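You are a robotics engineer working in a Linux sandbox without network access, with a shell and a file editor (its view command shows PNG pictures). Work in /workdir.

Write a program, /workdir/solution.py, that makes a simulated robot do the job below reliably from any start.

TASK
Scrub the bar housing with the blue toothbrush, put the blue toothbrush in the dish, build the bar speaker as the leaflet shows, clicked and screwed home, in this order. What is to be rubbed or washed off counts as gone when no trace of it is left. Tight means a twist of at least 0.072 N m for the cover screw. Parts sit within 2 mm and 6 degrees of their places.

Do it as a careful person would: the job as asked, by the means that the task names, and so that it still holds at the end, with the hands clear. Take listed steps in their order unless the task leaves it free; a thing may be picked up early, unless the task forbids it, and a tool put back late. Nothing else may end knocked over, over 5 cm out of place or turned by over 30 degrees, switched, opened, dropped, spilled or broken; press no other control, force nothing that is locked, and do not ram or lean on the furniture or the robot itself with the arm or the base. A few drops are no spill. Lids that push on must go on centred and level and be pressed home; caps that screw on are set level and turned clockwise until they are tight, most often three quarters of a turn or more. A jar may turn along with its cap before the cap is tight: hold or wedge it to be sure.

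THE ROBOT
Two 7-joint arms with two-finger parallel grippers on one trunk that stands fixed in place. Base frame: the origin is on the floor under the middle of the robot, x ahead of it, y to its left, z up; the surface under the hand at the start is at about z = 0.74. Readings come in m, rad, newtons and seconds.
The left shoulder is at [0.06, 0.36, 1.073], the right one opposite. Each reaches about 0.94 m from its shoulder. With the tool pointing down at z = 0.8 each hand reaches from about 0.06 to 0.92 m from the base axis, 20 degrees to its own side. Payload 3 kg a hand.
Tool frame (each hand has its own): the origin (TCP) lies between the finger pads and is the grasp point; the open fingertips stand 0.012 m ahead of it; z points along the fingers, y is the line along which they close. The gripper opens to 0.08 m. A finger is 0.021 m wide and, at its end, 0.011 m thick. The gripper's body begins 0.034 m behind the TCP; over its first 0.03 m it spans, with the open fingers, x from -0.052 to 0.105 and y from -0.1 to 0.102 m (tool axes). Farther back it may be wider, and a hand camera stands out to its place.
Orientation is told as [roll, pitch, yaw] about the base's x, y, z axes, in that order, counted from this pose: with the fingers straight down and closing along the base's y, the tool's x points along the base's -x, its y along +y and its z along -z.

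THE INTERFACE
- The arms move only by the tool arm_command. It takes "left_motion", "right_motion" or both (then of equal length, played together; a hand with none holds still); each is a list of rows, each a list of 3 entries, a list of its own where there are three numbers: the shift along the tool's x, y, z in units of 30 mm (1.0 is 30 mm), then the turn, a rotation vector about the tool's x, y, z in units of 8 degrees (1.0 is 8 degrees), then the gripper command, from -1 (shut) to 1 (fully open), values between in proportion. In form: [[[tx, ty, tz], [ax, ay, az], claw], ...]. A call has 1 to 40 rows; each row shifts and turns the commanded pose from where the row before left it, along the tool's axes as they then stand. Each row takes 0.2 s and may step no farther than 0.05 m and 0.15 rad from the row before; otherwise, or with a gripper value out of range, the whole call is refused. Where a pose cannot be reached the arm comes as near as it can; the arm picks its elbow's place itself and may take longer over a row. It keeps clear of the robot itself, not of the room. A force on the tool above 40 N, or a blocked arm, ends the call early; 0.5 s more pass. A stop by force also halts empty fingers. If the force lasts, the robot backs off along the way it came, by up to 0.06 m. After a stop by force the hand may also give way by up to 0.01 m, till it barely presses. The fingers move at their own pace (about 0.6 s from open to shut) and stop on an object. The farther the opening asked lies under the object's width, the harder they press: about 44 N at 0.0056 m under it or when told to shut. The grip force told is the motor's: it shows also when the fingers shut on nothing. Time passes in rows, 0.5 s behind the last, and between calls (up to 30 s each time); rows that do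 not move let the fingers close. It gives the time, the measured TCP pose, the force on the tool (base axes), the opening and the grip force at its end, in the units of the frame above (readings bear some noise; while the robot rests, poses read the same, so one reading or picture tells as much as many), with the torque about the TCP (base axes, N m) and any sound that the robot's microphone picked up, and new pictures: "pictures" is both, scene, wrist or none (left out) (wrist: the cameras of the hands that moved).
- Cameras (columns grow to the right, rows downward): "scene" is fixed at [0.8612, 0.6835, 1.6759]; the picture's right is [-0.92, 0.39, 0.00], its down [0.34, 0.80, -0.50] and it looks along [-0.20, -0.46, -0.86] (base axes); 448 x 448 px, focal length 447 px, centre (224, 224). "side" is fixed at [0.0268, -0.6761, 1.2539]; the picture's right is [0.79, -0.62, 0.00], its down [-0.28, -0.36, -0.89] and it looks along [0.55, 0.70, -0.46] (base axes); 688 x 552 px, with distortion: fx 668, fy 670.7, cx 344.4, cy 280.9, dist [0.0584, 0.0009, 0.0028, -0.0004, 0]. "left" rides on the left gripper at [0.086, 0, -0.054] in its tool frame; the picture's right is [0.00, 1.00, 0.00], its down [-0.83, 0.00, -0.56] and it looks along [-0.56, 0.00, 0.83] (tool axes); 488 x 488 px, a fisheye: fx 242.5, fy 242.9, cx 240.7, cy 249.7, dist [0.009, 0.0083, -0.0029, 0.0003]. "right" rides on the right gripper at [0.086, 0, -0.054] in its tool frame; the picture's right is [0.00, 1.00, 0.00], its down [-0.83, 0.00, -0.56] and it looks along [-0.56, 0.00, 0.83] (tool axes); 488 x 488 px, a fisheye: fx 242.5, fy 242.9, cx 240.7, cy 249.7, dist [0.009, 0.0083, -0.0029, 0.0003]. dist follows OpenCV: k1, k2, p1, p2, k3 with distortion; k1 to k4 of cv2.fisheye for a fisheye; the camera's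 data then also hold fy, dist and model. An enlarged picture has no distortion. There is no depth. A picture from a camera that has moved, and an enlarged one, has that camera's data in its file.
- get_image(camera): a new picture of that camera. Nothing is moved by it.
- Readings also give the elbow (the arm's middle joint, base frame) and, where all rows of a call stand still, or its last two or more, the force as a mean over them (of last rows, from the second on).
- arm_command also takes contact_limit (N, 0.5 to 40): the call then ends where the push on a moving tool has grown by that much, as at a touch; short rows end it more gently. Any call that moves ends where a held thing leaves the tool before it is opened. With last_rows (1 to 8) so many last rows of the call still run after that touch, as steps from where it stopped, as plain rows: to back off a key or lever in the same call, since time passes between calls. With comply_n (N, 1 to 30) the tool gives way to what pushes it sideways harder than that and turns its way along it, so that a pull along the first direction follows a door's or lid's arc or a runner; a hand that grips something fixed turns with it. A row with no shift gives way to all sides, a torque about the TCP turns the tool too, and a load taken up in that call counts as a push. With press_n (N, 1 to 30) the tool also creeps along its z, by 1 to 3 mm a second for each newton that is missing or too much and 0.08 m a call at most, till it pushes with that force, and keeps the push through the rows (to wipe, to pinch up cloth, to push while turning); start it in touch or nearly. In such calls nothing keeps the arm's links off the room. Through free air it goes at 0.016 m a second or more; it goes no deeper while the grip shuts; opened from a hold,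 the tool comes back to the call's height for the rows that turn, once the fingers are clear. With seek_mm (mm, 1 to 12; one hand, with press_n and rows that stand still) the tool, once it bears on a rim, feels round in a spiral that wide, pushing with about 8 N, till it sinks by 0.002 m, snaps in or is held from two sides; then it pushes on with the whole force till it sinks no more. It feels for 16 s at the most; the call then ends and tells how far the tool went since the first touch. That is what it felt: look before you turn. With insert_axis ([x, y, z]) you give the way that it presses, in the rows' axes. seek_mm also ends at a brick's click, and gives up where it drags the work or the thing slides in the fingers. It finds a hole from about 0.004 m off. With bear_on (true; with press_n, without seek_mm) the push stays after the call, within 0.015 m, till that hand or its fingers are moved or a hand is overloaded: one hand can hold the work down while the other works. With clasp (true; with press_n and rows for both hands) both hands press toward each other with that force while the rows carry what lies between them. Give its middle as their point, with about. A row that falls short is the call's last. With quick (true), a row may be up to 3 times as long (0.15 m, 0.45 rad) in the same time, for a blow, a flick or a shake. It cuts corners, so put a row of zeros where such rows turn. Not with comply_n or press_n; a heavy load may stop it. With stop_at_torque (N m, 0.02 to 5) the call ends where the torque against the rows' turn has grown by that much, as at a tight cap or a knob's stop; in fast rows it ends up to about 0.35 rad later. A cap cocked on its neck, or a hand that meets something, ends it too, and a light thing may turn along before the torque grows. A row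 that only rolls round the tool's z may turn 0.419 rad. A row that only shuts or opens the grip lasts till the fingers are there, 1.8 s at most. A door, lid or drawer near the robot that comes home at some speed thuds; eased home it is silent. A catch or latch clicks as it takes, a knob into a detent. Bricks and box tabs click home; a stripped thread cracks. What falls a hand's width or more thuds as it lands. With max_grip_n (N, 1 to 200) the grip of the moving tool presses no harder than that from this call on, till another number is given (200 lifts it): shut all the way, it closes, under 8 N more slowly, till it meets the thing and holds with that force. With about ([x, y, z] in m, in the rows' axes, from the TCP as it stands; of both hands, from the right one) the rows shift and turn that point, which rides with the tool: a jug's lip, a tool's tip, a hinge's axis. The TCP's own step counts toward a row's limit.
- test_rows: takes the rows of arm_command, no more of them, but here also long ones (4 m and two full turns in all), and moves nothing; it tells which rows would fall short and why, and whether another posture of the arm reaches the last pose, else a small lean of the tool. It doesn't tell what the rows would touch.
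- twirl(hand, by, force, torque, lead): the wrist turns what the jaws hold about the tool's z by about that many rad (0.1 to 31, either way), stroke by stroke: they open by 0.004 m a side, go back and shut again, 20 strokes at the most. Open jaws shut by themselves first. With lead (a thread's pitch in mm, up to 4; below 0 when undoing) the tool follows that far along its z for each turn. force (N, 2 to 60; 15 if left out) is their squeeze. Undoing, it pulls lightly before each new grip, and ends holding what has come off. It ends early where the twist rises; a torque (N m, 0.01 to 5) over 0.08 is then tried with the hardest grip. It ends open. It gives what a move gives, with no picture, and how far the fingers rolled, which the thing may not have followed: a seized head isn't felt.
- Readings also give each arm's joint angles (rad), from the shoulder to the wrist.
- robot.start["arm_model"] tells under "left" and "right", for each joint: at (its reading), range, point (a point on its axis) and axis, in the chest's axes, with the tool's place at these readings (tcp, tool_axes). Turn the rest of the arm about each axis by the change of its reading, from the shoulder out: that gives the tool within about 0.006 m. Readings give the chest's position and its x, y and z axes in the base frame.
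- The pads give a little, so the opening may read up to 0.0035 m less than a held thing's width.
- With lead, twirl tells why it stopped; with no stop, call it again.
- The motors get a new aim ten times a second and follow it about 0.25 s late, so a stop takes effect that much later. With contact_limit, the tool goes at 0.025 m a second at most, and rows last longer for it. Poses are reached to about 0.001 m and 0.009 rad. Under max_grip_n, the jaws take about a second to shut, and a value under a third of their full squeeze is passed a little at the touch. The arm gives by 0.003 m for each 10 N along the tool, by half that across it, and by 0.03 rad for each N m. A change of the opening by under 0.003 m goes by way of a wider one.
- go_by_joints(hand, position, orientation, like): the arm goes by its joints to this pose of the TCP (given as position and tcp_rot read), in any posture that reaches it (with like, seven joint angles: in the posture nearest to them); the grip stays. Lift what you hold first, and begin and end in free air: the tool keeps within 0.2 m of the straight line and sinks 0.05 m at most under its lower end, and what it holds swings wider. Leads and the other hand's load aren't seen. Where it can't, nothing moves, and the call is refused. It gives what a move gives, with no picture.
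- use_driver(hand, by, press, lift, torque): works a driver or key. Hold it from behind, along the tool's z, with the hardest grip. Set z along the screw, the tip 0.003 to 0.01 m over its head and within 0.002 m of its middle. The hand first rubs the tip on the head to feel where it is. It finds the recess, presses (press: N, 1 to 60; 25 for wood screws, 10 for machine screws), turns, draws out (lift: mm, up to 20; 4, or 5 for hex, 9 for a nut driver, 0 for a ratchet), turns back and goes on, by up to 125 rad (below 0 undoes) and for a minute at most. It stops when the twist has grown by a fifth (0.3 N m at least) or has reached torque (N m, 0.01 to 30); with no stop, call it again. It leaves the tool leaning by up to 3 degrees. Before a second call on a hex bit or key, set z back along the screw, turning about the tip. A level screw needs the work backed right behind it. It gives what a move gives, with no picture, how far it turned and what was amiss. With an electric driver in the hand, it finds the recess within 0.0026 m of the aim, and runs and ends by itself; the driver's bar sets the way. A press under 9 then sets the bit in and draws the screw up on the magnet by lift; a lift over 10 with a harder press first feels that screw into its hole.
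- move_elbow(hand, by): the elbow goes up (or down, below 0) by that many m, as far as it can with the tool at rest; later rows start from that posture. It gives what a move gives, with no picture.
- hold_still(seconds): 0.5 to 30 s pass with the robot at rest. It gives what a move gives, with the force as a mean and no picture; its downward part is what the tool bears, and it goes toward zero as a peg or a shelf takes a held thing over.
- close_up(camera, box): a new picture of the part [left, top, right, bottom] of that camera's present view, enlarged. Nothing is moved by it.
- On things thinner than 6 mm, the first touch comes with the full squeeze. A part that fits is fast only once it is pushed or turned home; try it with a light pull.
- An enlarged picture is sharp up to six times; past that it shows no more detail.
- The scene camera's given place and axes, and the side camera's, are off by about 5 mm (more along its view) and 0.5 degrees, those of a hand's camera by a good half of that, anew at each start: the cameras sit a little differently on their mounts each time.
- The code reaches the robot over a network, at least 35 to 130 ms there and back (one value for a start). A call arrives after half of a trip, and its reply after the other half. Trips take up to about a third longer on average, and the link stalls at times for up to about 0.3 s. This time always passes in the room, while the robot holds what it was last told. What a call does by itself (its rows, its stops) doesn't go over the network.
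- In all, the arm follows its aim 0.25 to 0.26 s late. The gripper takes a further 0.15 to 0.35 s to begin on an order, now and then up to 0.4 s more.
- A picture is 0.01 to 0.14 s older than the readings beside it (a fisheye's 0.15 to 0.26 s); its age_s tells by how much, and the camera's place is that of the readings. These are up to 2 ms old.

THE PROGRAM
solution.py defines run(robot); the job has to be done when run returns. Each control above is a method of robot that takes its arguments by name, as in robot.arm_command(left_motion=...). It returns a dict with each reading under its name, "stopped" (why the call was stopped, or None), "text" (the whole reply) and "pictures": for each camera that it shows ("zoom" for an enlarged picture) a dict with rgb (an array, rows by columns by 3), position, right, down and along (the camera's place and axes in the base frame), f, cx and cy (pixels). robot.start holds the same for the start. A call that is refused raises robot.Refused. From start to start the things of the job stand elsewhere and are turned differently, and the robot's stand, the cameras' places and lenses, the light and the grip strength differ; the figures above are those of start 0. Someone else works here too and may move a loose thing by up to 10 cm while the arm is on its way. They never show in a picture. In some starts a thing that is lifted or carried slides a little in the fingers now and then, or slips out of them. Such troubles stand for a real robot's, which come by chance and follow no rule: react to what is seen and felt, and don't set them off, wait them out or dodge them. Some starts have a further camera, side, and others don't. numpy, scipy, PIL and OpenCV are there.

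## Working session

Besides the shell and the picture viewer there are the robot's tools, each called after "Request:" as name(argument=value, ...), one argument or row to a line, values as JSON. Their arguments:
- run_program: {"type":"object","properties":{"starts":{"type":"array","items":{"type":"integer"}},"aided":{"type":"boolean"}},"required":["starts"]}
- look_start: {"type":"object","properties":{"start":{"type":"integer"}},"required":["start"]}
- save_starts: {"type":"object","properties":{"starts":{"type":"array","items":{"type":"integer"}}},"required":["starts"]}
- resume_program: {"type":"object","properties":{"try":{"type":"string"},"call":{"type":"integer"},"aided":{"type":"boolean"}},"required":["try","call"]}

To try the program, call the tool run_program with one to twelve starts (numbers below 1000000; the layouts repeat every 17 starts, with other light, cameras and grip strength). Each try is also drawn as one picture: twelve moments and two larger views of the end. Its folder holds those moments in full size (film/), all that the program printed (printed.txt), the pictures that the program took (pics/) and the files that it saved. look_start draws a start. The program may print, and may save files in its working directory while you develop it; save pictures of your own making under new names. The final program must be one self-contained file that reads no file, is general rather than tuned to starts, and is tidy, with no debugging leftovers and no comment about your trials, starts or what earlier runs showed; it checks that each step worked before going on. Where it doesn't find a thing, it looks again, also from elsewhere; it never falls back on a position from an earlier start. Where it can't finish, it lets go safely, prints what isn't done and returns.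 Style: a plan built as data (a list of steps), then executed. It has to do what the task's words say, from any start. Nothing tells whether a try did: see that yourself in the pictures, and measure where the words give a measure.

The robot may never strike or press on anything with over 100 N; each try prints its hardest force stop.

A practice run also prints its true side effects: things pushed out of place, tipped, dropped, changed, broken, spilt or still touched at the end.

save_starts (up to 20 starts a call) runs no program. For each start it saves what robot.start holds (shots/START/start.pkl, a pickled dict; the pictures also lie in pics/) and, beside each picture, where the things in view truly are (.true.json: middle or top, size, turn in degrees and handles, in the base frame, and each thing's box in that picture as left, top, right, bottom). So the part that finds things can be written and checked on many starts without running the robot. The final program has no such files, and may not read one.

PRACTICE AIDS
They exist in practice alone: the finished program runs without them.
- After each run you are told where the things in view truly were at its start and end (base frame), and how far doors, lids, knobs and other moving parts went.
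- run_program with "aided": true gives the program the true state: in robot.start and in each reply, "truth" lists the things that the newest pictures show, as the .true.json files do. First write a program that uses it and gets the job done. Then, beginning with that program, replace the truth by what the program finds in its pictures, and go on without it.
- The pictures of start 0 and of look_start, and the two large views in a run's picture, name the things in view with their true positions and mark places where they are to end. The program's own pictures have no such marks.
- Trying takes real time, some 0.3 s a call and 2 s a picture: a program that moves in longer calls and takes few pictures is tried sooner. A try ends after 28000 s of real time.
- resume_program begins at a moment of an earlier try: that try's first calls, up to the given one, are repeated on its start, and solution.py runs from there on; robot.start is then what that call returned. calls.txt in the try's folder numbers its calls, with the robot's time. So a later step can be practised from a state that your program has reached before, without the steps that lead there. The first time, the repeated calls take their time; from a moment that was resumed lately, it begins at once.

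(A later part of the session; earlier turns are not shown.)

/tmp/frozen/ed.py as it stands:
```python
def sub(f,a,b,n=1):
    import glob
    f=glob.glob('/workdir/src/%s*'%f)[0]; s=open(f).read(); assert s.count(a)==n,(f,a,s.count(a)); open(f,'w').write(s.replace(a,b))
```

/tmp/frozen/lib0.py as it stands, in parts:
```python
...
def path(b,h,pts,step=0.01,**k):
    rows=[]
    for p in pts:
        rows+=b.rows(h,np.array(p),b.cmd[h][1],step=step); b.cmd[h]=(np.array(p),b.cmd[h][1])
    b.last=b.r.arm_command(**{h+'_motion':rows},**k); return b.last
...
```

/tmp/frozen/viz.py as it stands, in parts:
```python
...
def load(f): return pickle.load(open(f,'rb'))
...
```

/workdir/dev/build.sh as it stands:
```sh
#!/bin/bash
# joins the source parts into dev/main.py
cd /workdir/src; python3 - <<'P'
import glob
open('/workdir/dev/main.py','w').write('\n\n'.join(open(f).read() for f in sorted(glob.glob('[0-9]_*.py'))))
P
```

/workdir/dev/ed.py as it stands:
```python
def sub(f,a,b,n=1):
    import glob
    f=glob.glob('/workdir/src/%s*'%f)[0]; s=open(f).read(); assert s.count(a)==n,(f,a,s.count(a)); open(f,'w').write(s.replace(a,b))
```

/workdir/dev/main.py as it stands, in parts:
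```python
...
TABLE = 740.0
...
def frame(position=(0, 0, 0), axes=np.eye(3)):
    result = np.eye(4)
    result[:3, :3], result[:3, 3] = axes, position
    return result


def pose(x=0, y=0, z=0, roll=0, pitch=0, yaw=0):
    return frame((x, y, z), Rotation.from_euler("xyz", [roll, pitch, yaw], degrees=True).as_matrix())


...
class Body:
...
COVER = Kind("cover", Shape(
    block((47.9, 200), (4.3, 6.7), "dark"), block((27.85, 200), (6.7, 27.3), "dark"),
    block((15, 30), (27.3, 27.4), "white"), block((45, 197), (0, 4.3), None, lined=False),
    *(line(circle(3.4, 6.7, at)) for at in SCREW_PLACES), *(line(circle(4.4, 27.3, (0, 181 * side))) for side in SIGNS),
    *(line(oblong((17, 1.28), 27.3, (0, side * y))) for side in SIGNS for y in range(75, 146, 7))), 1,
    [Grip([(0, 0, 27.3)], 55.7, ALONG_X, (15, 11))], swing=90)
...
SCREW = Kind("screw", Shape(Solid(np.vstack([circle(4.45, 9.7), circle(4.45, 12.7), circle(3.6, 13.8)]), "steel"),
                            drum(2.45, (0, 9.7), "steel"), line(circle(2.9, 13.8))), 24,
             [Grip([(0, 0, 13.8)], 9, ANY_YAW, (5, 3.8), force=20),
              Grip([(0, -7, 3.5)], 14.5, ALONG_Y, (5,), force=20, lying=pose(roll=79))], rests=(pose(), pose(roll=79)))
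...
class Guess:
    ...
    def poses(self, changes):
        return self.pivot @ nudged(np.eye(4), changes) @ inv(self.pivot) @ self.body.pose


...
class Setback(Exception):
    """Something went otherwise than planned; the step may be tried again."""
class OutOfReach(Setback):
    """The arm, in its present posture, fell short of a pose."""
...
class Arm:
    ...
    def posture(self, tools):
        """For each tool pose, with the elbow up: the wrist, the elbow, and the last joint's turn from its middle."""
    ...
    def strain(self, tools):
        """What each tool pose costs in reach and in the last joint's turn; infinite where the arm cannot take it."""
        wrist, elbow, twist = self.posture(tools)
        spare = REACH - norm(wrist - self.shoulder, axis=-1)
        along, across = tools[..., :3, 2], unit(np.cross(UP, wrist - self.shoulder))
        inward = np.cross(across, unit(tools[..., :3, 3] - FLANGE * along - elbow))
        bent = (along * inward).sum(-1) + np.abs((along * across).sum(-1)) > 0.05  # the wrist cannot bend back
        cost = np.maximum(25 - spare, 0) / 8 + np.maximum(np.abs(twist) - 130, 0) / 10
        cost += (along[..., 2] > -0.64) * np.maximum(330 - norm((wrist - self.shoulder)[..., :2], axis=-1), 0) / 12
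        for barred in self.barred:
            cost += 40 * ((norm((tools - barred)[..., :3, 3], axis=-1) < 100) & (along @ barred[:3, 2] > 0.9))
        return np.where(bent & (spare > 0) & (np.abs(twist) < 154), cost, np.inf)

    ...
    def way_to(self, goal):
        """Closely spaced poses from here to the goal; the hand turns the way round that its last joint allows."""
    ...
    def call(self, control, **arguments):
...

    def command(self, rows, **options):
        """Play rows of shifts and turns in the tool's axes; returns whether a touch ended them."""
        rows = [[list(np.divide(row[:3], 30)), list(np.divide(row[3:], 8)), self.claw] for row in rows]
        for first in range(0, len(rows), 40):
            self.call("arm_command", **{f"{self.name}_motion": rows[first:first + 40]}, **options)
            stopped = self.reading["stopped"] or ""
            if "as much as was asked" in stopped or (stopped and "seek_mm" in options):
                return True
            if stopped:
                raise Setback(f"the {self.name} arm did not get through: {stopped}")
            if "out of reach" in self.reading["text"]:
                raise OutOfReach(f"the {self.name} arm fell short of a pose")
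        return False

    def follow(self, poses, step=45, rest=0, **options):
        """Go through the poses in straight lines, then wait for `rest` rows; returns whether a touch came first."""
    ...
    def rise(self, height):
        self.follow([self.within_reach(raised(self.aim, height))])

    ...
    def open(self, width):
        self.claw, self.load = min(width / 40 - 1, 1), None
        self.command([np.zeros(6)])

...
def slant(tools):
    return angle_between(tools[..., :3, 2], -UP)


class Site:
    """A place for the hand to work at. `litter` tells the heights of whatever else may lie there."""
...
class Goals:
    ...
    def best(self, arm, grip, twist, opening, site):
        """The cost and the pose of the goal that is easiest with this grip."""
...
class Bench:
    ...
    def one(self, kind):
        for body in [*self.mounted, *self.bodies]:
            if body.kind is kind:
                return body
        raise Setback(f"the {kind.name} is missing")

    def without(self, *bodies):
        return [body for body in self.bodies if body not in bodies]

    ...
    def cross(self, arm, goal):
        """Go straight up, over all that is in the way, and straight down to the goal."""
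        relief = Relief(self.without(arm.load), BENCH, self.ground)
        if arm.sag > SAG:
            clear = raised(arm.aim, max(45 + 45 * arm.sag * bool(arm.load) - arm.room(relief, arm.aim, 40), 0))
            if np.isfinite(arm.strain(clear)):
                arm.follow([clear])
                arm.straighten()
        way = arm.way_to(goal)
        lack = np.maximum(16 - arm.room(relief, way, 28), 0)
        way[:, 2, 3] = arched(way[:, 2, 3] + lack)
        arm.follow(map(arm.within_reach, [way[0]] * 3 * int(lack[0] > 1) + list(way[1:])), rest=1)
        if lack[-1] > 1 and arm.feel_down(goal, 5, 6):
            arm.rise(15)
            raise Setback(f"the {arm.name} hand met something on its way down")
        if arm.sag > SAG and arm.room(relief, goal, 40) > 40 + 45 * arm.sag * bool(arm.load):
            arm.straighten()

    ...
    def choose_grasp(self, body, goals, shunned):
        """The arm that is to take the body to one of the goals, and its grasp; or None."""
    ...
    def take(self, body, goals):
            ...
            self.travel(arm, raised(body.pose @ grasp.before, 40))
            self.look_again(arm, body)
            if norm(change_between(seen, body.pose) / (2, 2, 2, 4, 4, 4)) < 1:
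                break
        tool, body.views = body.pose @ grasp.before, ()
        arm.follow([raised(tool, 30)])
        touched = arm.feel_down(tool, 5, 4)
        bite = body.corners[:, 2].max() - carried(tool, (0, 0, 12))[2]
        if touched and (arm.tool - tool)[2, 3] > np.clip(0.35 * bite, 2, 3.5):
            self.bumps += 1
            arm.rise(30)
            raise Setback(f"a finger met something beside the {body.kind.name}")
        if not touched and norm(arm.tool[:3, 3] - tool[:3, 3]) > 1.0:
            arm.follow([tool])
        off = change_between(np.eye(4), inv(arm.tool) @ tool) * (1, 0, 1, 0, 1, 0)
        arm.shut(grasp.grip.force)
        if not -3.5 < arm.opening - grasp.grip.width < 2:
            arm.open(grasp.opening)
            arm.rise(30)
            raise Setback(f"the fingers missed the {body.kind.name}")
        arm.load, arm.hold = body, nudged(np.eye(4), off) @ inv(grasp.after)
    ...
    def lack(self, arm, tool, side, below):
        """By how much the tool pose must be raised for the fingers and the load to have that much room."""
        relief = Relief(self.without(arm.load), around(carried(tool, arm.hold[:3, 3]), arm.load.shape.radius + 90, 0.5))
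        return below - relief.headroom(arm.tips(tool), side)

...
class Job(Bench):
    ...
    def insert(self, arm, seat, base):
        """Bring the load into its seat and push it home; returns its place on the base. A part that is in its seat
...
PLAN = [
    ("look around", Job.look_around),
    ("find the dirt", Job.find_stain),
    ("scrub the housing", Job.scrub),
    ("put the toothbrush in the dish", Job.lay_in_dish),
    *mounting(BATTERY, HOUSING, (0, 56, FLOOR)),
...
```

```bash
cd /workdir; awk '$1>=362 && $1<=460' runs/070_start36/log.txt | cut -c1-260 | grep -v "hold_still\|close_up"; sed -n 18,78p dev/wrap.py
```

```text
 362  710 1369    . arm r 8 press=3 seek_=3 [ 773.6 -321.4  203.3] [ 1.3  1.1 89.8] F [-0.3 -0.2 -1.8] o42.2 q-5,38,11  the right tool went since the first touch: [0.0041, 0.0028, -0.0365] stopped in row 8 (right hand): it sank and bears again, or is held from
 364  711 1372    . arm r 1 [ 773.8 -321.4  203.3] [ 1.4  1.1 89.8] F [-2.5  0.7 -0.5] o42.2 q-5,38,11 
 365  712 1373    . arm r 1 [ 773.8 -321.4  202.2] [ 1.4  1.1 89.8] F [0.4 0.  0.5] o63.6 q-5,38,11 
 366  714 1374    . arm r 2 [ 774.4 -321.2  253.7] [ 1.4  1.1 89.8] F [ 0.2 -0.2  0.1] o63.6 q-5,35,11 
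 366  714 1376   grasp screw right none
 366  714 1377   grasp screw left none
 367  719 1381    . arm r 13 [ 612.5 -506.8  150. ] [ 0.  24.2 -0.1] F [ 0.6  0.7 -1. ] o63.6 q-7,30,-7 
 369  721 1384   pic v078 right
 369  721 1386   grasp screw right none
 369  721 1386   grasp screw left none
 369  721 1388   grasp screw right [ 0.  10.5 13.9 -0.  60.  90. ] open 19 cost 15.0
 370  726 1391    . arm r 1 [ 612.6 -506.7  150.2] [ 0.  24.2  0. ] F [ 0.6 -0.4  0.4] o18.9 q-7,30,-7 
 371  730 1393    . arm r 17 [ 827.3 -536.4   56.1] [  0.1 -18.8  60.1] F [-0.8  0.4  0.7] o18.9 q-25,65,14 
 373  732 1396   pic v079 right
 373  732 1396   fit screw [ 831.3 -528.2    2.4   77.7    0.1  -30.2] d [ 0.1 -0.1 -0.1 -1.1  0.7 -0.3] e0.58 c0.72 o0.90 n1040  v076 v079
 374  733 1397    . arm r 1 [ 826.  -537.3   45.9] [  0.2 -17.7  60. ] F [-0.2  0.1 -1.2] o18.9 q-24,66,14 
 375  735 1399    . arm r 7 conta=4 [ 825.8 -537.6   14.7] [  0.2 -17.7  60. ] F [-0.4  1.3 -0.8] o18.9 q-24,70,13 
 376  736 1400    . arm r 1 [ 825.6 -538.5   15.6] [  0.1 -17.7  60. ] F [-0.5 -0.4 -0.8] o19.2 q-24,70,13 
 377  738 1401    . arm r 1 [ 825.6 -538.6   15.5] [  0.1 -17.7  60. ] F [ 0.1  0.3 -0.3] o8.4 q-24,70,13 
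 379  741 1405    . arm r 13 [ 750.  -531.9   57.5] [ -0.4 -18.   64. ] F [-0.7 -1.1  0.7] o0.1 q-31,50,17  stopped in row 7 (right hand): the held thing left the tool; the commanded pose is now the measured one
 380  742 1406    . arm r 1 [ 750.6 -530.4   57. ] [ -0.2 -18.1  64.2] F [ 0.1 -0.4 -0.5] o10.7 q-31,50,17 
 380  742 1406 SETBACK the screw slipped out of the fingers
 381  745 1409    . arm r 8 [ 780.7 -478.6  220.9] [-0.1 24.2 59.8] F [0.7 0.8 0.5] o10.7 q-2,48,-3 
 383  747 1412   pic v080 right
 383  747 1412   search screw v080
 384  748 1413    . arm r 2 [ 780.6 -477.3  209.8] [-0.1 24.2 59.8] F [ 0.3 -0.2  1.1] o10.7 q-2,48,-3 
 386  750 1416   pic v081 right
 386  750 1422   search screw | [ 839.5 -562.3    2.5   79.    -0.   147.4] e0.50 c0.74 q0.36 | [ 674.7 -483.3    2.5   79.     0.  -178.7] e0.44 c0.26 q0.14 | [ 794.5 -426.2   72.5   78.9    0.    90.3] e0.27 c0.14 q0.06 | [ 794.4 -442.3   72.5   79.     0.  
 387  758 1429    . arm r 11 [ 790.  -500.3  146.9] [  0.2   8.  135. ] F [ 0.2 -1.  -0.2] o10.7 q-22,44,15 
 388  760 1431    . arm r 8 conta=6 [ 787.5 -503.4  107.8] [  0.2   8.1 134.9] F [ 0.3  0.  -0.2] o10.7 q-22,48,14 
 390  762 1433   pic v082 right
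 390  762 1436   search screw | [ 838.5 -561.3    2.4   78.3    0.   141.1] e0.73 c0.78 q0.54 v082
 390  762 1437   grasp screw right none
 390  762 1437   grasp screw left none
 391  770 1442    . arm r 14 [ 585.9 -454.9  150.1] [-0.1 24.2 59.7] F [0.5 0.  0. ] o10.7 q-6,19,1 
 393  771 1445   pic v083 right
 393  771 1446   grasp screw right none
 393  771 1447   grasp screw left none
 393  771 1447   grasp screw right [  0.9  10.1  18.4 -95.  -90.    0. ] open 19 cost 26.4
 393  771 1448   grasp screw left none
 394  775 1451    . arm r 1 [ 586.  -454.9  150. ] [ 0.  24.2 59.8] F [-1.4 -0.2 -0.9] o19.0 q-6,19,1 
 395  778 1453    . arm r 9 [ 847.9 -549.9   60.7] [ -5.1 -11.6  51.1] F [ 1.  -0.6 -0.5] o19.0 q-22,67,12 
 396  779 1454    . arm r 2 conta=6 [ 848.  -547.5   56.8] [ -5.1 -11.6  51.2] F [ 0.7  0.3 -0.5] o19.0 q-22,67,12 
 398  780 1456   pic v084 right
 398  780 1457   fit screw [ 838.4 -561.2    2.5   78.1    0.   140.5] d [-0.1  0.1  0.1  0.2 -0.1 -0.6] e0.68 c0.69 o0.90 n1122  v082 v084
 399  782 1458    . arm r 1 [ 848.4 -547.5   46.3] [ -5.2 -11.6  50.6] F [-0.1 -0.1  0.4] o19.0 q-22,68,12 
 400  784 1460    . arm r 7 conta=4 [ 851.4 -549.7   30.3] [ -5.8 -12.5  50.3] F [ 0.7  0.  -0.1] o19.0 q-21,71,12  the right forearm leant on something, up to 29 N
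 401  785 1461    . arm r 1 [ 852.8 -551.1   27.8] [ -6.1 -12.6  50.3] F [0.7 0.  0.7] o19.0 q-21,71,12  the right forearm leant on something, up to 43 N hardest press of base, trunk or arm so far: 41 N stopped in row 1 (right hand): the arm was blocked (forea
 401  785 1461 SETBACK the right arm did not get through: stopped in row 1 (right hand): the arm was blocked (forearm on something outside); the commanded pose is now the measured one
 402  789 1465    . arm r 15 [ 787.7 -501.4  156. ] [ -0.1   7.7 135.1] F [ 1.  -0.2  0.6] o19.0 q-27,44,21  hardest press of base, trunk or arm so far: 41 N
 403  791 1467    . arm r 10 conta=6 [ 788.7 -501.2  109.6] [ -0.1   7.7 135. ] F [-0.3  0.4  0.8] o19.0 q-26,49,20  hardest press of base, trunk or arm so far: 41 N
 405  793 1471   pic v085 right
 405  793 1474   search screw | [ 838.4 -561.1    2.4   78.2    0.   140.8] e0.76 c0.79 q0.56 v085
 405  793 1475   grasp screw right none
 405  793 1476   grasp screw left none
 406  804 1485    . arm r 29 [ 585.5 -553.6  150.5] [ -0.2  24.2 -60.2] F [-0.5 -0.6  0.6] o19.0 q-20,26,-5  hardest press of base, trunk or arm so far: 41 N
 408  806 1488   pic v086 right
 408  806 1489   grasp screw right none
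 408  806 1490   grasp screw left none
 408  806 1491   grasp screw right [  0.9  10.1  18.4 -95.  -90.    0. ] open 19 cost 31.3
 408  806 1491   grasp screw left none
 409  810 1494    . arm r 1 [ 585.6 -553.5  150.5] [ -0.3  24.2 -60.2] F [ 0.6 -1.2 -0.5] o19.0 q-20,26,-5  hardest press of base, trunk or arm so far: 41 N
 410  816 1499    . arm r 29 [ 847.1 -546.2   59.7] [ -4.7 -11.7  50.4] F [-0.2  0.7 -0.6] o19.0 q-22,66,12  hardest press of base, trunk or arm so far: 41 N
 411  817 1500    . arm r 1 conta=6 [ 847.8 -549.2   57.1] [ -4.7 -11.8  50.4] F [-0.2 -0.8  0. ] o19.0 q-22,67,12  hardest press of base, trunk or arm so far: 41 N
 413  819 1503   pic v087 right
 413  819 1504   fit screw [ 838.7 -561.3    2.6   78.2    0.   141.8] d [ 0.3 -0.2  0.2  0.1 -0.1  1. ] e0.62 c0.70 o0.90 n1129  v085 v087
 414  820 1506    . arm r 1 [ 848.2 -547.7   46.7] [ -4.8 -11.8  51.8] F [ 0.4 -0.5  0.1] o19.0 q-22,69,12  hardest press of base, trunk or arm so far: 41 N
 415  822 1507    . arm r 7 conta=4 [ 850.4 -550.7   24.2] [ -5.3 -12.2  51.6] F [0.2 0.7 0.2] o19.0 q-21,72,12  the right forearm leant on something, up to 21 N hardest press of base, trunk or arm so far: 41 N
 416  823 1508    . arm r 1 [ 849.5 -552.2   22.5] [ -5.7 -12.5  51.3] F [-0.2 -0.5  0.4] o19.0 q-22,72,12  the right forearm leant on something, up to 32 N hardest press of base, trunk or arm so far: 41 N
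 417  825 1510    . arm r 1 [ 849.1 -552.6   22.5] [ -5.8 -12.4  51.4] F [ 0.1 -0.6 -0.4] o0.0 q-22,72,12  the right forearm leant on something, up to 35 N hardest press of base, trunk or arm so far: 41 N
 419  827 1513    . arm r 1 [ 848.8 -552.9   21.8] [ -5.8 -12.3  51.3] F [-0.1  0.5  0. ] o18.8 q-22,72,12  the right forearm leant on something, up to 37 N hardest press of base, trunk or arm so far: 41 N
 420  828 1514    . arm r 1 [ 845.8 -545.7   37.5] [ -4.8 -11.8  51.7] F [0.5 0.  0.9] o18.8 q-22,69,12  the right forearm leant on something, up to 34 N hardest press of base, trunk or arm so far: 41 N
 420  828 1514 SETBACK the fingers missed the screw
 421  832 1517    . arm r 15 [ 788.4 -502.1  147.7] [  0.1   8.2 135. ] F [ 0.5 -0.5  0.6] o18.8 q-26,45,21  hardest press of base, trunk or arm so far: 41 N
 422  834 1519    . arm r 8 conta=6 [ 787.8 -501.3  108.8] [  0.1   8.2 134.9] F [0.5 0.1 0.9] o18.8 q-25,48,19  hardest press of base, trunk or arm so far: 41 N
 424  836 1522   pic v088 right
 424  836 1525   search screw | [ 838.1 -561.3    2.4   78.2    0.   140.7] e0.75 c0.78 q0.55 v088
 424  836 1526   grasp screw right none
 424  836 1527   grasp screw left none
 425  844 1533    . arm r 13 [ 528.7 -456.8  149.9] [ -0.1  24.  120. ] F [ 1.1  0.2 -0.1] o18.8 q-22,5,10  hardest press of base, trunk or arm so far: 41 N
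 427  845 1536   pic v089 right
 427  845 1537   grasp screw right none
 427  845 1538   grasp screw left none
 427  845 1539   grasp screw right [  0.9  10.1  18.4 -95.  -90.    0. ] open 19 cost 31.3
 427  845 1540   grasp screw left none
 428  850 1543    . arm r 1 [ 528.8 -456.8  149.9] [ -0.1  24.  120. ] F [ 0.2 -1.1  0.3] o18.8 q-22,5,10  hardest press of base, trunk or arm so far: 41 N
 429  852 1546    . arm r 11 [ 848.6 -547.1   62.9] [ -5.  -11.7  50.8] F [-0.2  0.   0.1] o18.8 q-25,67,18  hardest press of base, trunk or arm so far: 41 N
 430  854 1547    . arm r 2 conta=6 [ 847.2 -547.4   55. ] [ -5.  -11.7  50.8] F [-0.5 -0.1  0.1] o18.8 q-25,68,18  hardest press of base, trunk or arm so far: 41 N
 432  855 1550   pic v090 right
 432  855 1551   fit screw [ 838.2 -561.3    2.6   77.9    0.   140.7] d [ 0.1  0.   0.2  0.2 -0.2  0. ] e0.66 c0.70 o0.90 n1123  v088 v090
 433  857 1552    . arm r 1 [ 847.1 -548.8   47.4] [ -5.3 -12.2  50.8] F [0.6 0.2 0.4] o18.8 q-25,68,18  hardest press of base, trunk or arm so far: 41 N
 434  859 1554    . arm r 7 conta=4 [ 847.9 -549.6   16.4] [ -5.3 -12.2  50.8] F [-0.3  0.   0.4] o18.8 q-25,73,18  the right forearm leant on something, up to 4 N hardest press of base, trunk or arm so far: 41 N
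 435  859 1555    . arm r 1 [ 847.1 -548.8   15.5] [ -5.3 -12.2  50.8] F [0.9 0.3 0.5] o18.8 q-25,73,18  the right forearm leant on something, up to 5 N hardest press of base, trunk or arm so far: 41 N
 436  861 1557    . arm r 1 [ 846.9 -548.3   15.6] [ -5.3 -12.2  50.8] F [-0.7 -0.2 -0.4] o8.1 q-25,73,18  the right forearm leant on something, up to 5 N hardest press of base, trunk or arm so far: 41 N
 438  868 1566    . arm r 23 [ 561.2 -512.    55.9] [ -5.1 -11.1 -74.8] F [0.1 0.7 0.8] o8.1 q1,26,-16  the right forearm leant on something, up to 4 N hardest press of base, trunk or arm so far: 41 N
 439  870 1568    . arm r 6 conta=6 [ 560.4 -510.2   29.2] [ -5.2 -11.1 -74.8] F [ 0.6  0.6 -0.5] o8.1 q1,30,-16  hardest press of base, trunk or arm so far: 41 N
 441  871 1571   pic v091 right
 441  871 1572   fit screw [ 555.7 -496.    17.3   79.6    0.    14.7] d [ 0.4 -0.5  0.4  0.6  0.  -0.4] e0.53 c0.63 o1.00 n405  v091
 442  874 1575    . arm r 9 conta=3 [ 560.9 -511.1   15.1] [ -5.1 -11.5 -74.9] F [ 1.1  0.5 -0.4] o8.1 q2,33,-16 TOUCH hardest press of base, trunk or arm so far: 41 N
 444  876 1578    . arm r 1 [ 560.9 -511.1   15.2] [ -5.  -11.6 -74.8] F [-0.4  0.   0.2] o10.9 q2,33,-16  hardest press of base, trunk or arm so far: 41 N
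 445  877 1579    . arm r 2 [ 561.6 -513.1   67.2] [ -5.1 -11.5 -74.9] F [ 0.4 -0.2 -0.4] o10.9 q3,25,-17  hardest press of base, trunk or arm so far: 41 N
 446  883 1584    . arm r 26 [ 529.8 -452.7   88.8] [  0.1  23.9 120.1] F [ 0.4  0.7 -0.2] o10.9 q-8,15,-5  hardest press of base, trunk or arm so far: 41 N
 448  885 1587   pic v092 right
 448  885 1590   search screw | [ 556.3 -495.6    2.5   79.     0.1   12.8] e0.57 c0.71 q0.39 v092
 448  885 1591   grasp screw right [ 0.   8.8 17.9 -0.  75.  90. ] open 19 cost 18.9
 449  890 1595    . arm r 1 [ 529.8 -452.6   88.7] [  0.1  23.9 120. ] F [ 0.1 -0.4 -0.1] o19.1 q-8,15,-5  hardest press of base, trunk or arm so far: 41 N
 450  892 1597    . arm r 6 [ 559.4 -512.6   54.3] [  0.1  -3.8 103. ] F [0.2 0.3 0.3] o19.1 q-40,28,21  hardest press of base, trunk or arm so far: 41 N
 452  894 1599   pic v093 right
 452  894 1600   fit screw [ 556.2 -495.7    2.4   78.2   -0.    13.8] d [-0.1 -0.1 -0.1 -0.7 -0.3  1.1] e0.56 c0.62 o0.90 n1237  v092 v093
 453  895 1601    . arm r 1 [ 559.3 -509.9   45. ] [  0.   -3.3 104.1] F [ 0.3 -0.6 -0.9] o19.1 q-39,29,19  hardest press of base, trunk or arm so far: 41 N
 454  897 1603    . arm r 7 conta=4 [ 560.8 -510.5   14.6] [  0.   -3.3 104.1] F [0.4 0.8 0.7] o19.1 q-37,33,17  hardest press of base, trunk or arm so far: 41 N
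 455  899 1604    . arm r 1 [ 560.8 -510.6   14.5] [  0.   -3.3 104.1] F [-0.2 -0.6  0.1] o8.2 q-37,33,17  hardest press of base, trunk or arm so far: 41 N
 457  905 1612    . arm r 17 [ 516.1 -208.3   90.8] [  1.   74.8 166.3] F [ 0.9 -0.1 -1.1] o8.2 q-15,31,44  hardest press of base, trunk or arm so far: 41 N
 458  906 1614    . arm r 4 conta=6 [ 516.9 -209.5   75.4] [  0.9  74.7 166.1] F [ 0.4 -0.2 -1. ] o8.2 q-14,34,42  hardest press of base, trunk or arm so far: 41 N
 460  908 1617   pic v094 right
 460  908 1618   fit screw [ 524.5 -211.9   56.8    1.2    0.3   75.2] d [-0.7  0.  -1.1  0.1  0.9 -0. ] e0.68 c0.83 o1.00 n336  v094
 460  908 1618   fit cover [564.2 -30.2  31.5  -0.    0.   -0.2] d [-0.7  0.3 -0.   0.   0.   0. ] e0.69 c0.91 o1.00 n1453  v094
class S: cap=3400; calls=0; t0=time.time(); sim=0; n=0; truth=None; f=None; depth=0; job=None
def log(*a):
    print('%4d %4.0f %4.0f'%(S.calls,S.sim,time.time()-S.t0),*a,file=S.f,flush=True)
class Spy:
    def __init__(s,r): s.r=r; s.start=r.start; s.Refused=r.Refused
    def __getattr__(s,n):
        def f(**k):
            if time.time()-S.t0>S.cap: raise TimeoutError('cap')
            S.calls+=1; x=getattr(s.r,n)(**k); S.sim=x.get('time_s',S.sim)
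            if x.get('truth'): S.truth=x['truth']
            h=k.get('hand') or ('left' if 'left_motion' in k else 'right' if 'right_motion' in k else None)
            extra=[l[:150] for l in x['text'].split('\n') if not l.startswith(('left_','right_','chest','time_s','stops so far')) and 'joints allow' not in l and 'changed by as much' not in l] if n!='close_up' else []
            if h: log('   .',n[:3],h[0],len(k.get(h+'_motion',[])),*['%s=%s'%(a[:5],b) for a,b in k.items() if a in('contact_limit','press_n','seek_mm')],np.array(x[h+'_position'])*1000-[0,0,740],np.degrees(x[h+'_tcp_rot']),'F',np.array(x[h+'_force']),'o%.1f'%(x[h+'_opening']*1000),'q%.0f,%.0f,%.0f'%tuple(np.degrees(x[h+'_joint angles'][:3])),'TOUCH' if 'as much' in (x['stopped'] or '') else '',*extra)
            elif extra: log('   .',n,*extra)
            return x
        return f
def patch(owner,name,after=None,before=None):
    old=getattr(owner,name)
    def new(*a,**k):
        if before: before(*a,**k)
        r=old(*a,**k)
        if after: after(r,*a,**k)
        return r
    setattr(owner,name,new)
def saved(v,arm,*a,**k):
    S.n+=1; v.name='v%03d'%S.n; v.truth=S.truth; pickle.dump(v,open('v/%s.pkl'%v.name,'wb')); log('  pic',v.name,arm.name)
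def fitted(f,guesses,views,others,*a,**k):
    if S.depth: return
    names=[v.name for v in views]
    log('  fit',f.body.kind.name,xyz(f.body.pose),'d',change_between(guesses[0].body.pose,f.body.pose),'e%.2f c%.2f o%.2f n%d'%(f.edges,f.colour,f.odds,f.seen),'' if f.good else 'BAD',*names[-3:])
    pickle.dump(([replace(g,body=replace(g.body,views=())) for g in guesses],names,[replace(b,views=()) for b in others],replace(f,body=replace(f.body,views=()))),open('v/f%04d_%s_%s.pkl'%(S.calls,names[-1] if names else '',f.body.kind.name.replace(' ','_')),'wb'))
def searching(*a,**k): S.depth+=1
def searched(fs,kind,views,area,others,*a,**k):
    S.depth-=1; log('  search',kind.name,*['| %s e%.2f c%.2f q%.2f'%(xyz(f.body.pose),f.edges,f.colour,f.quality) for f in fs[:6]],views[-1].name)
    if fs and len(views)==1: pickle.dump(([],[views[0].name],[replace(b,views=()) for b in others],replace(fs[0],body=replace(fs[0].body,views=()))),open('v/f%04d_%s_%s.pkl'%(S.calls,views[0].name,kind.name.replace(' ','_')),'wb'))
def grasped(g,arm,body,*a,**k):
    log('  grasp',body.kind.name,arm.name,*(['none'] if g is None else [xyz(raised(g.before@DOWN,TABLE)),'open %.0f cost %.1f'%(g.opening,g.cost)]))
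def truth_line(job):
    T={}
    for t in S.truth or []: T.setdefault(t['name'],[]).append(t)
    if 'bar housing' not in T: return
    h=T['bar housing'][0]; H=pose(h['centre'][0]*1000,h['centre'][1]*1000,TABLE,yaw=h['yaw']+90); out=[]
    for n,ts in T.items():
        for t in ts:
            if 'centre' in t and n!='bar housing':
                p=carried(inv(H),np.array(t['centre'])*1000)
                if abs(p[0])<48 and abs(p[1])<200 and n.split()[-1][:4] in job_name(): out.append('%s %s yaw %.0f tilt %s'%(n,p.round(0),t['yaw']+90,t['tilt']))
    if out: log('  truth',*out)
def job_name(): return S.step
def probe(touched,arm,goal,step=2,limit=3):
    if touched and step==5 and limit==4 and (arm.tool-goal)[2,3]>2 and getattr(S,'probe',0):
        for k in range(2):
            arm.call('hold_still',seconds=2); log('  PROBE',xyz(arm.tool),np.round(arm.read('force'),2).tolist(),np.round(arm.read('torque')*1000).tolist())
            if k==0: arm.press(5,rest=12)
def install():
    patch(Arm,'feel_down',probe)
    os.makedirs('v',exist_ok=True); S.f=open('log.txt','w')
    patch(Arm,'picture',saved); patch(main,'measure',fitted); patch(main,'search',searched,searching); patch(main,'best_grasp',grasped)
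    patch(Bench,'calibrate',lambda r,b,arm:log('  calib',arm.name,np.round(change_between(np.eye(4),inv(MOUNT)@arm.eye.mount),2).tolist(),xyz(b.mounted[0].pose)))
    patch(Job,'dirt',lambda r,*a:log('  dirt',len(r),*([r.min(0),r.max(0)] if len(r) else [])))
    patch(Job,'sits',lambda r,j,arm,part,base,place,*a:log('  sits',r,change_between(base.pose@place,part.pose),'clicked',arm.clicked))
```

```bash
cd /workdir; cp -r src dev/src_ctx18a; cat > solution.py <<'EOF'
def run(robot):
    for rows in ([[[0,0,1],[0,0,0],1]]*3, [[[1.4,0,0],[0,0,0],1]]*14, [[[-1.4,0,0],[0,0,0],1]]*20, [[[0,0,0],[0,0,1],1]]*40, [[[0,0,0],[0,0,0],1]]*3+[[[0,0,20],[0,0,0],1]]):
        try:
            r=robot.test_rows(right_motion=rows)
            print({k:v for k,v in r.items() if k!='pictures'})
        except robot.Refused as e: print('refused',e)
    try: print(robot.test_rows(right_motion=[[[0,0,0.01],[0,0,0],1]]*45)['text'])
    except robot.Refused as e: print('refused',e)
    import sys; sys.path.insert(0,'/workdir/dev'); import wrap
EOF
grep -h "out of reach" runs/070_start33/calls.txt | head -2; sed -n 386,392p runs/070_start33/calls.txt | cut -c1-400
```

```text
386 795.2 s arm_command
387 797.4 s arm_command
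388 798.4 s arm_command
389 800.5 s arm_command
390 801.9 s arm_command
391 802.9 s arm_command
392 807.2 s arm_command
```

Request:
run_program(
  starts=[33],
)

```text
start 33: the program ran to its end; ended at 0 s after 6 calls; force stops 0; side effects: none; picture: runs/071_start33/film.png
truly, at the start (base frame, m): blue toothbrush middle [0.71, 0.229, 0.758], turned -90.0 degrees; bar housing middle [0.465, 0.07, 0.764], turned -90.0 degrees; bar dish top [0.725, -0.015, 0.744], turned -90.0 degrees; bar cover middle [0.601, 0.067, 0.754], turned -93.0 degrees; driver gasket middle [0.439, 0.462, 0.752], turned -90.0 degrees; bar driver middle [0.609, 0.549, 0.753], turned 141.0 degrees; bass tube middle [0.365, 0.456, 0.755], turned -150.0 degrees; driver gasket middle [0.422, 0.367, 0.752], turned -91.0 degrees; bar driver middle [0.523, 0.357, 0.753], turned 90.0 degrees; bass tube middle [0.588, 0.463, 0.755], turned -162.0 degrees; bar battery middle [0.668, -0.436, 0.749], turned 102.0 degrees; main board middle [0.472, -0.408, 0.747], turned 87.0 degrees; driver clamp middle [0.753, 0.281, 0.751], turned -79.0 degrees; rubber foot middle [0.541, -0.247, 0.747], turned -168.0 degrees; driver clamp middle [0.625, 0.386, 0.751], turned 47.0 degrees; rubber foot middle [0.381, -0.39, 0.747], turned -149.0 degrees
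truly, at the end (base frame, m): blue toothbrush middle [0.71, 0.229, 0.758], turned -90.0 degrees; bar housing middle [0.465, 0.07, 0.764], turned -90.0 degrees; bar dish top [0.725, -0.015, 0.744], turned -90.0 degrees; bar cover middle [0.601, 0.067, 0.754], turned -93.0 degrees; driver gasket middle [0.439, 0.462, 0.752], turned -90.0 degrees; bar driver middle [0.609, 0.549, 0.753], turned 141.0 degrees; bass tube middle [0.365, 0.456, 0.755], turned -150.0 degrees; driver gasket middle [0.422, 0.367, 0.752], turned -91.0 degrees; bar driver middle [0.523, 0.357, 0.753], turned 90.0 degrees; bass tube middle [0.588, 0.463, 0.755], turned -162.0 degrees; bar battery middle [0.668, -0.436, 0.749], turned 102.0 degrees; main board middle [0.472, -0.408, 0.747], turned 87.0 degrees; driver clamp middle [0.753, 0.281, 0.751], turned -79.0 degrees; rubber foot middle [0.541, -0.247, 0.747], turned -168.0 degrees; driver clamp middle [0.625, 0.386, 0.751], turned 47.0 degrees; rubber foot middle [0.381, -0.39, 0.747], turned -149.0 degrees
{'stopped': None, 'text': 'every row is in reach', 'every row is in reach': ''}
{'stopped': None, 'text': "right hand would fall short: row 6, 7, 8, 9, 10, 11, 12, 13, 14 (row 6: the arm would meet the robot's body; short by 0.028 m and 0.0 rad; no clear posture reaches the last pose from here; it does with the tool turned by [0.0, -0.262, 0.0] rad about the base axes)", 'right hand would fall short': "row 6, 7, 8, 9, 10, 11, 12, 13, 14 (row 6: the arm would meet the robot's body; short by 0.028 m and 0.0 rad; no clear posture reaches the last pose from here; it does with the tool turned by [0.0, -0.262, 0.0] rad about the base axes)"}
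{'stopped': None, 'text': 'right hand would fall short: row 9, 10, 11, 12, 13, 14, 15, 16, 17, 18, 19, 20 (row 9: the arm is stretched; short by 0.015 m and 0.0 rad; no clear posture reaches the last pose from here)', 'right hand would fall short': 'row 9, 10, 11, 12, 13, 14, 15, 16, 17, 18, 19, 20 (row 9: the arm is stretched; short by 0.015 m and 0.0 rad; no clear posture reaches the last pose from here)'}
{'stopped': None, 'text': 'right hand would fall short: row 21, 22, 23, 24, 25, 26, 27, 28, 29, 30, 31, 32, 33, 34, 35, 36, 37, 38, 39, 40 (row 21: joint 2, 7 at its end (1 is at the shoulder); short by 0.001 m and 0.14 rad; another posture of the arm reaches the last pose)', 'right hand would fall short': 'row 21, 22, 23, 24, 25, 26, 27, 28, 29, 30, 31, 32, 33, 34, 35, 36, 37, 38, 39, 40 (row 21: joint 2, 7 at its end (1 is at the shoulder); short by 0.001 m and 0.14 rad; another posture of the arm reaches the last pose)'}
{'stopped': None, 'text': 'every row is in reach', 'every row is in reach': ''}
refused the rows must be a list of 1 to 40 entries
```

```bash
cd /workdir; export OMP_NUM_THREADS=1; python3 - <<'EOF'
import sys; sys.path.insert(0,'dev')
from ed import sub
sub('5','''    def command(self, rows, **options):
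        """Play rows of shifts and turns in the tool's axes; returns whether a touch ended them."""
''','''    def command(self, rows, tested=False, **options):
        """Play rows of shifts and turns in the tool's axes; returns whether a touch ended them."""
''')
sub('5','''            self.call("arm_command", **{f"{self.name}_motion": rows[first:first + 40]}, **options)
''','''            motion = {f"{self.name}_motion": rows[first:first + 40]}
            if tested and "fall short" in self.robot.test_rows(**motion)["text"]:
                raise OutOfReach(f"the {self.name} arm would fall short of a pose")
            self.call("arm_command", **motion, **options)
''')
sub('5','''np.maximum(330 - norm((wrist - self.shoulder)[..., :2], axis=-1), 0) / 12''','''np.maximum(320 - norm((wrist - self.shoulder)[..., :2], axis=-1), 0) / 3''')
sub('7','''        arm.follow(map(arm.within_reach, [way[0]] * 3 * int(lack[0] > 1) + list(way[1:])), rest=1)
''','''        poses = map(arm.within_reach, [way[0]] * 3 * int(lack[0] > 1) + list(way[1:]))
        arm.follow(poses, rest=1, tested=slant(way).max() > 45)
''')
sub('7','''        if touched and (arm.tool - tool)[2, 3] > np.clip(0.35 * bite, 2, 3.5):
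            self.bumps += 1
            arm.rise(30)
            raise Setback(f"a finger met something beside the {body.kind.name}")
''','''        if (arm.tool - tool)[2, 3] > np.clip(0.35 * bite, 2, 3.5) and (touched or "leant" in arm.reading["text"]):
            self.bumps += 1
            arm.rise(30)
            raise Setback(f"the {arm.name} arm met something on its way to the {body.kind.name}")
''')
EOF
bash dev/build.sh; python3 dev/check.py
cat > /tmp/c.py <<'EOF'
import sys,glob,pickle,re; sys.path.insert(0,'/workdir/dev')
import wrap; from wrap import *
job=pickle.load(open('runs/070_start33/s22.pkl','rb'))[0]
for a in (job.left,job.right):
    a.reading={a.name+'_position':[.5,.6*a.side,1.05],a.name+'_tcp_rot':[0,0,0],a.name+'_opening':.008}
job.bodies=[b for b in job.bodies if b.kind is not SCREW or b in job.mounted]
arm=job.right
for step in (22,21,20,19):
  for yaw in (-15.7,75,165,-105):
    b=Body(SCREW,frame((490.9,-494.9,TABLE+2.6),Rotation.from_euler('xyz',[78,0,yaw],degrees=True).as_matrix()))
    job.bodies.append(b)
    goals=PLAN[step][2].goals(job.one(COVER))
    keep=job.bodies; job.bodies=[x for x in job.bodies if x.kind is not SCREW or x is b]
    c=job.choose_grasp(b,goals,[])
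    if c:
        arm,g=c; t=b.pose@g.before
        site=Site(job.without(b),goals.poses[0,:3,3],job.litter)
        cost,goal=goals.best(arm,g.after,arm.posture(t)[2],g.grip.width,site); T=goal@g.after
        arm.aim=t; way=arm.way_to(T); w=arm.posture(way)
        d=norm((w[0]-arm.shoulder)[:,:2],axis=1)
        print(step,yaw,arm.name,'cost %.1f'%g.cost,'goal',T[:3,3].round(),'dir',T[:3,2].round(2),'d %.0f..%.0f min %.0f'%(d[0],d[-1],d.min()),'wrist',w[0][-1].round(),'twist',w[2][[0,-1]].round(),'n',len(way),'inf',np.isinf(arm.strain(way)).sum())
    else: print(step,yaw,None)
    job.bodies=[x for x in keep if x is not b]
EOF
python3 /tmp/c.py
```

```text
long lines []
22 -15.7 right cost 17.4 goal [ 416. -109.  792.] dir [ 1.  -0.  -0.3] d 365..296 min 279 wrist [ 238. -124.  928.] twist [ 55. -36.] n 33 inf 22
22 75 right cost 18.9 goal [ 416. -109.  792.] dir [ 1.  -0.  -0.3] d 390..296 min 284 wrist [ 238. -124.  928.] twist [137. -36.] n 45 inf 27
22 165 right cost 19.0 goal [ 416. -109.  792.] dir [ 1.  -0.  -0.3] d 364..296 min 284 wrist [ 238. -124.  928.] twist [-141.  -36.] n 37 inf 23
22 -105 right cost 16.9 goal [ 416. -109.  792.] dir [ 1.  -0.  -0.3] d 337..296 min 279 wrist [ 238. -124.  928.] twist [-42. -36.] n 22 inf 14
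21 -15.7 right cost 9.7 goal [417. 253. 791.] dir [ 1.  -0.  -0.3] d 365..577 min 297 wrist [233. 190. 903.] twist [55.  0.] n 25 inf 6
21 75 right cost 11.3 goal [417. 253. 791.] dir [ 1.  -0.  -0.3] d 389..577 min 291 wrist [233. 190. 903.] twist [137.   0.] n 24 inf 4
21 165 right cost 11.2 goal [416. 253. 792.] dir [ 1.  -0.  -0.3] d 364..576 min 298 wrist [232. 190. 904.] twist [-141.    0.] n 37 inf 6
21 -105 right cost 9.1 goal [416. 253. 792.] dir [ 1.  -0.  -0.3] d 337..576 min 270 wrist [232. 190. 904.] twist [-42.   0.] n 26 inf 6
20 -15.7 right cost 22.4 goal [ 513. -109.  791.] dir [-0.5  0.  -0.9] d 426..532 min 386 wrist [ 543. -137. 1013.] twist [-76. 117.] n 37 inf 0
20 75 right cost 22.1 goal [ 513. -109.  791.] dir [-0.5  0.  -0.9] d 561..532 min 507 wrist [ 543. -137. 1013.] twist [-44. 117.] n 26 inf 0
20 165 None
20 -105 None
19 -15.7 None
19 75 None
19 165 None
19 -105 None
```

```bash
cd /workdir; export OMP_NUM_THREADS=1; grep -n "SCREW_PLACES =" -A1 src/*.py; grep -n "^SCREW = " -A12 src/2_things.py; python3 - <<'EOF'
import sys; sys.path.insert(0,'dev')
from ed import sub
sub('5','''        bent = (along * inward).sum(-1) + np.abs((along * across).sum(-1)) > 0.05  # the wrist cannot bend back
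        cost = np.maximum(25 - spare, 0) / 8 + np.maximum(np.abs(twist) - 130, 0) / 10
        cost += (along[..., 2] > -0.64) * np.maximum(320 - norm((wrist - self.shoulder)[..., :2], axis=-1), 0) / 3
''','''        bend = (along * inward).sum(-1) + np.abs((along * across).sum(-1))  # the wrist cannot bend back
        cramp = np.maximum(320 - norm((wrist - self.shoulder)[..., :2], axis=-1), 0) / 4 + np.maximum(9 - 30 * bend, 0)
        cost = np.maximum(25 - spare, 0) / 8 + np.maximum(np.abs(twist) - 130, 0) / 10 + cramp * (along[..., 2] > -0.64)
''')
sub('5','''np.where(bent & (spare > 0)''','''np.where((bend > 0.05) & (spare > 0)''')
EOF
bash dev/build.sh; python3 dev/check.py
cat > /tmp/c.py <<'EOF'
import sys,glob,pickle,re; sys.path.insert(0,'/workdir/dev')
import wrap; from wrap import *
for run,at in (('070_start33',(490.9,-494.9)),('070_start36',(556,-495))):
 job=pickle.load(open(f'runs/{run}/s22.pkl','rb'))[0]
 for a in (job.left,job.right):
    a.reading={a.name+'_position':[.5,.6*a.side,1.05],a.name+'_tcp_rot':[0,0,0],a.name+'_opening':.008}
 job.bodies=[b for b in job.bodies if b.kind is not SCREW]
 for step in (22,21):
  for yaw in (-15.7,75,165,-105):
   job.right.barred=[]
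   for again in range(2):
    b=Body(SCREW,frame((*at,TABLE+2.6),Rotation.from_euler('xyz',[78,0,yaw],degrees=True).as_matrix()))
    job.bodies.append(b)
    goals=PLAN[step][2].goals(job.one(COVER))
    c=job.choose_grasp(b,goals,[])
    if c:
        arm,g=c; t=b.pose@g.before
        site=Site(job.without(b),goals.poses[0,:3,3],job.litter)
        cost,goal=goals.best(arm,g.after,arm.posture(t)[2],g.grip.width,site); T=goal@g.after
        arm.aim=t; way=arm.way_to(T); w=arm.posture(way)
        d=norm((w[0]-arm.shoulder)[:,:2],axis=1)
        print(step,yaw,again,arm.name,'cost %.1f'%g.cost,'goal',T[:3,3].round(),'dir',T[:3,2].round(2),'d %.0f..%.0f min %.0f'%(d[0],d[-1],d.min()),'twist',w[2][[0,-1]].round(),'n',len(way),'inf',np.isinf(arm.strain(way)).sum())
        arm.barred.append(T)
    else: print(step,yaw,again,None)
    job.bodies.remove(b)
    if yaw!=-15.7: break
EOF
python3 /tmp/c.py
```

```text
src/2_things.py:77:SCREW_PLACES = [(-38.5 * i, -181 * j) for i, j in QUARTERS]  # the easiest for the right arm last
src/2_things.py-78-BOARD_PINS = [(0, -29), (-19, 29), (19, 29)]
184:SCREW = Kind("screw", Shape(Solid(np.vstack([circle(4.45, 9.7), circle(4.45, 12.7), circle(3.6, 13.8)]), "steel"),
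185-                            drum(2.45, (0, 9.7), "steel"), line(circle(2.9, 13.8))), 24,
186-             [Grip([(0, 0, 13.8)], 9, ANY_YAW, (5, 3.8), force=20),
187-              Grip([(0, -7, 3.5)], 14.5, ALONG_Y, (5,), force=20, lying=pose(roll=79))], rests=(pose(), pose(roll=79)))
188-BRUSH = Kind("toothbrush", brush_shape(), 1, [Grip([(0, 30, 16)], 12.5, (270,), (13,), tilts=(-12,)),
189-                                              Grip([(0, 30, 16)], 12.5, (270,), (13, 10), tilts=(-4, 4)),
190-                                              Grip([(0, y, 16) for y in (15, 0, 30, 45, 60)], 12, ALONG_X,
191-                                                   (10, 8, 6.5), tilts=(0, 8, -8, 16, -16))])
192-DISH = Kind("dish", Shape(
193-    block((32, 117), (0, 4), "white", corner=11, lined=False), line(oblong((35, 120), 16, corner=14)),
194-    *(block((2, 106), (0, 16), "white", (33 * side, 0), lined=False) for side in SIGNS),
195-    *(block((21, 2), (0, 16), "white", (0, 118 * side), lined=False) for side in SIGNS),
196-    *(Solid(np.vstack([circle(14, z, (21, 106), span=(0, 90)) for z in (0, 16)]) * (i, j, 1), "white", lined=False)
long lines []
22 -15.7 0 right cost 17.2 goal [ 416. -109.  792.] dir [ 1.  -0.  -0.3] d 365..296 min 279 twist [ 55. -36.] n 33 inf 22
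22 -15.7 1 None
22 75 0 right cost 18.7 goal [ 416. -109.  792.] dir [ 1.  -0.  -0.3] d 390..296 min 284 twist [137. -36.] n 45 inf 27
22 165 0 right cost 18.9 goal [ 416. -109.  792.] dir [ 1.  -0.  -0.3] d 364..296 min 284 twist [-141.  -36.] n 37 inf 23
22 -105 0 right cost 16.7 goal [ 416. -109.  792.] dir [ 1.  -0.  -0.3] d 337..296 min 279 twist [-42. -36.] n 22 inf 14
21 -15.7 0 right cost 9.7 goal [417. 253. 791.] dir [ 1.  -0.  -0.3] d 365..577 min 297 twist [55.  0.] n 25 inf 6
21 -15.7 1 right cost 22.6 goal [415. 253. 791.] dir [ 0.5 -0.  -0.9] d 426..584 min 329 twist [ -76. -139.] n 25 inf 11
21 75 0 right cost 11.3 goal [417. 253. 791.] dir [ 1.  -0.  -0.3] d 389..577 min 291 twist [137.   0.] n 24 inf 4
21 165 0 right cost 11.2 goal [416. 253. 792.] dir [ 1.  -0.  -0.3] d 364..576 min 298 twist [-141.    0.] n 37 inf 6
21 -105 0 right cost 9.1 goal [416. 253. 792.] dir [ 1.  -0.  -0.3] d 337..576 min 270 twist [-42.   0.] n 26 inf 6
22 -15.7 0 right cost 23.1 goal [ 517. -209.  792.] dir [ 0.9 -0.2 -0.3] d 427..333 min 333 twist [ 52. -32.] n 13 inf 8
22 -15.7 1 None
22 75 0 right cost 24.5 goal [ 517. -209.  792.] dir [ 0.9 -0.2 -0.3] d 453..333 min 333 twist [135. -32.] n 14 inf 8
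22 165 0 right cost 24.9 goal [ 517. -209.  792.] dir [ 0.9 -0.2 -0.3] d 427..333 min 333 twist [-142.  -32.] n 35 inf 20
22 -105 0 right cost 22.7 goal [ 517. -209.  792.] dir [ 0.9 -0.2 -0.3] d 400..333 min 332 twist [-45. -32.] n 24 inf 15
21 -15.7 0 right cost 9.2 goal [518. 151. 792.] dir [ 1.  -0.  -0.3] d 427..534 min 326 twist [52. -7.] n 22 inf 7
21 -15.7 1 None
21 75 0 right cost 10.5 goal [518. 151. 792.] dir [ 1.  -0.  -0.3] d 453..534 min 352 twist [135.  -7.] n 21 inf 4
21 165 0 right cost 11.2 goal [518. 151. 792.] dir [ 1.  -0.  -0.3] d 427..534 min 355 twist [-142.   -7.] n 37 inf 5
21 -105 0 right cost 9.6 goal [519. 151. 791.] dir [ 1.  -0.  -0.3] d 400..534 min 332 twist [-45.  -7.] n 26 inf 7
```

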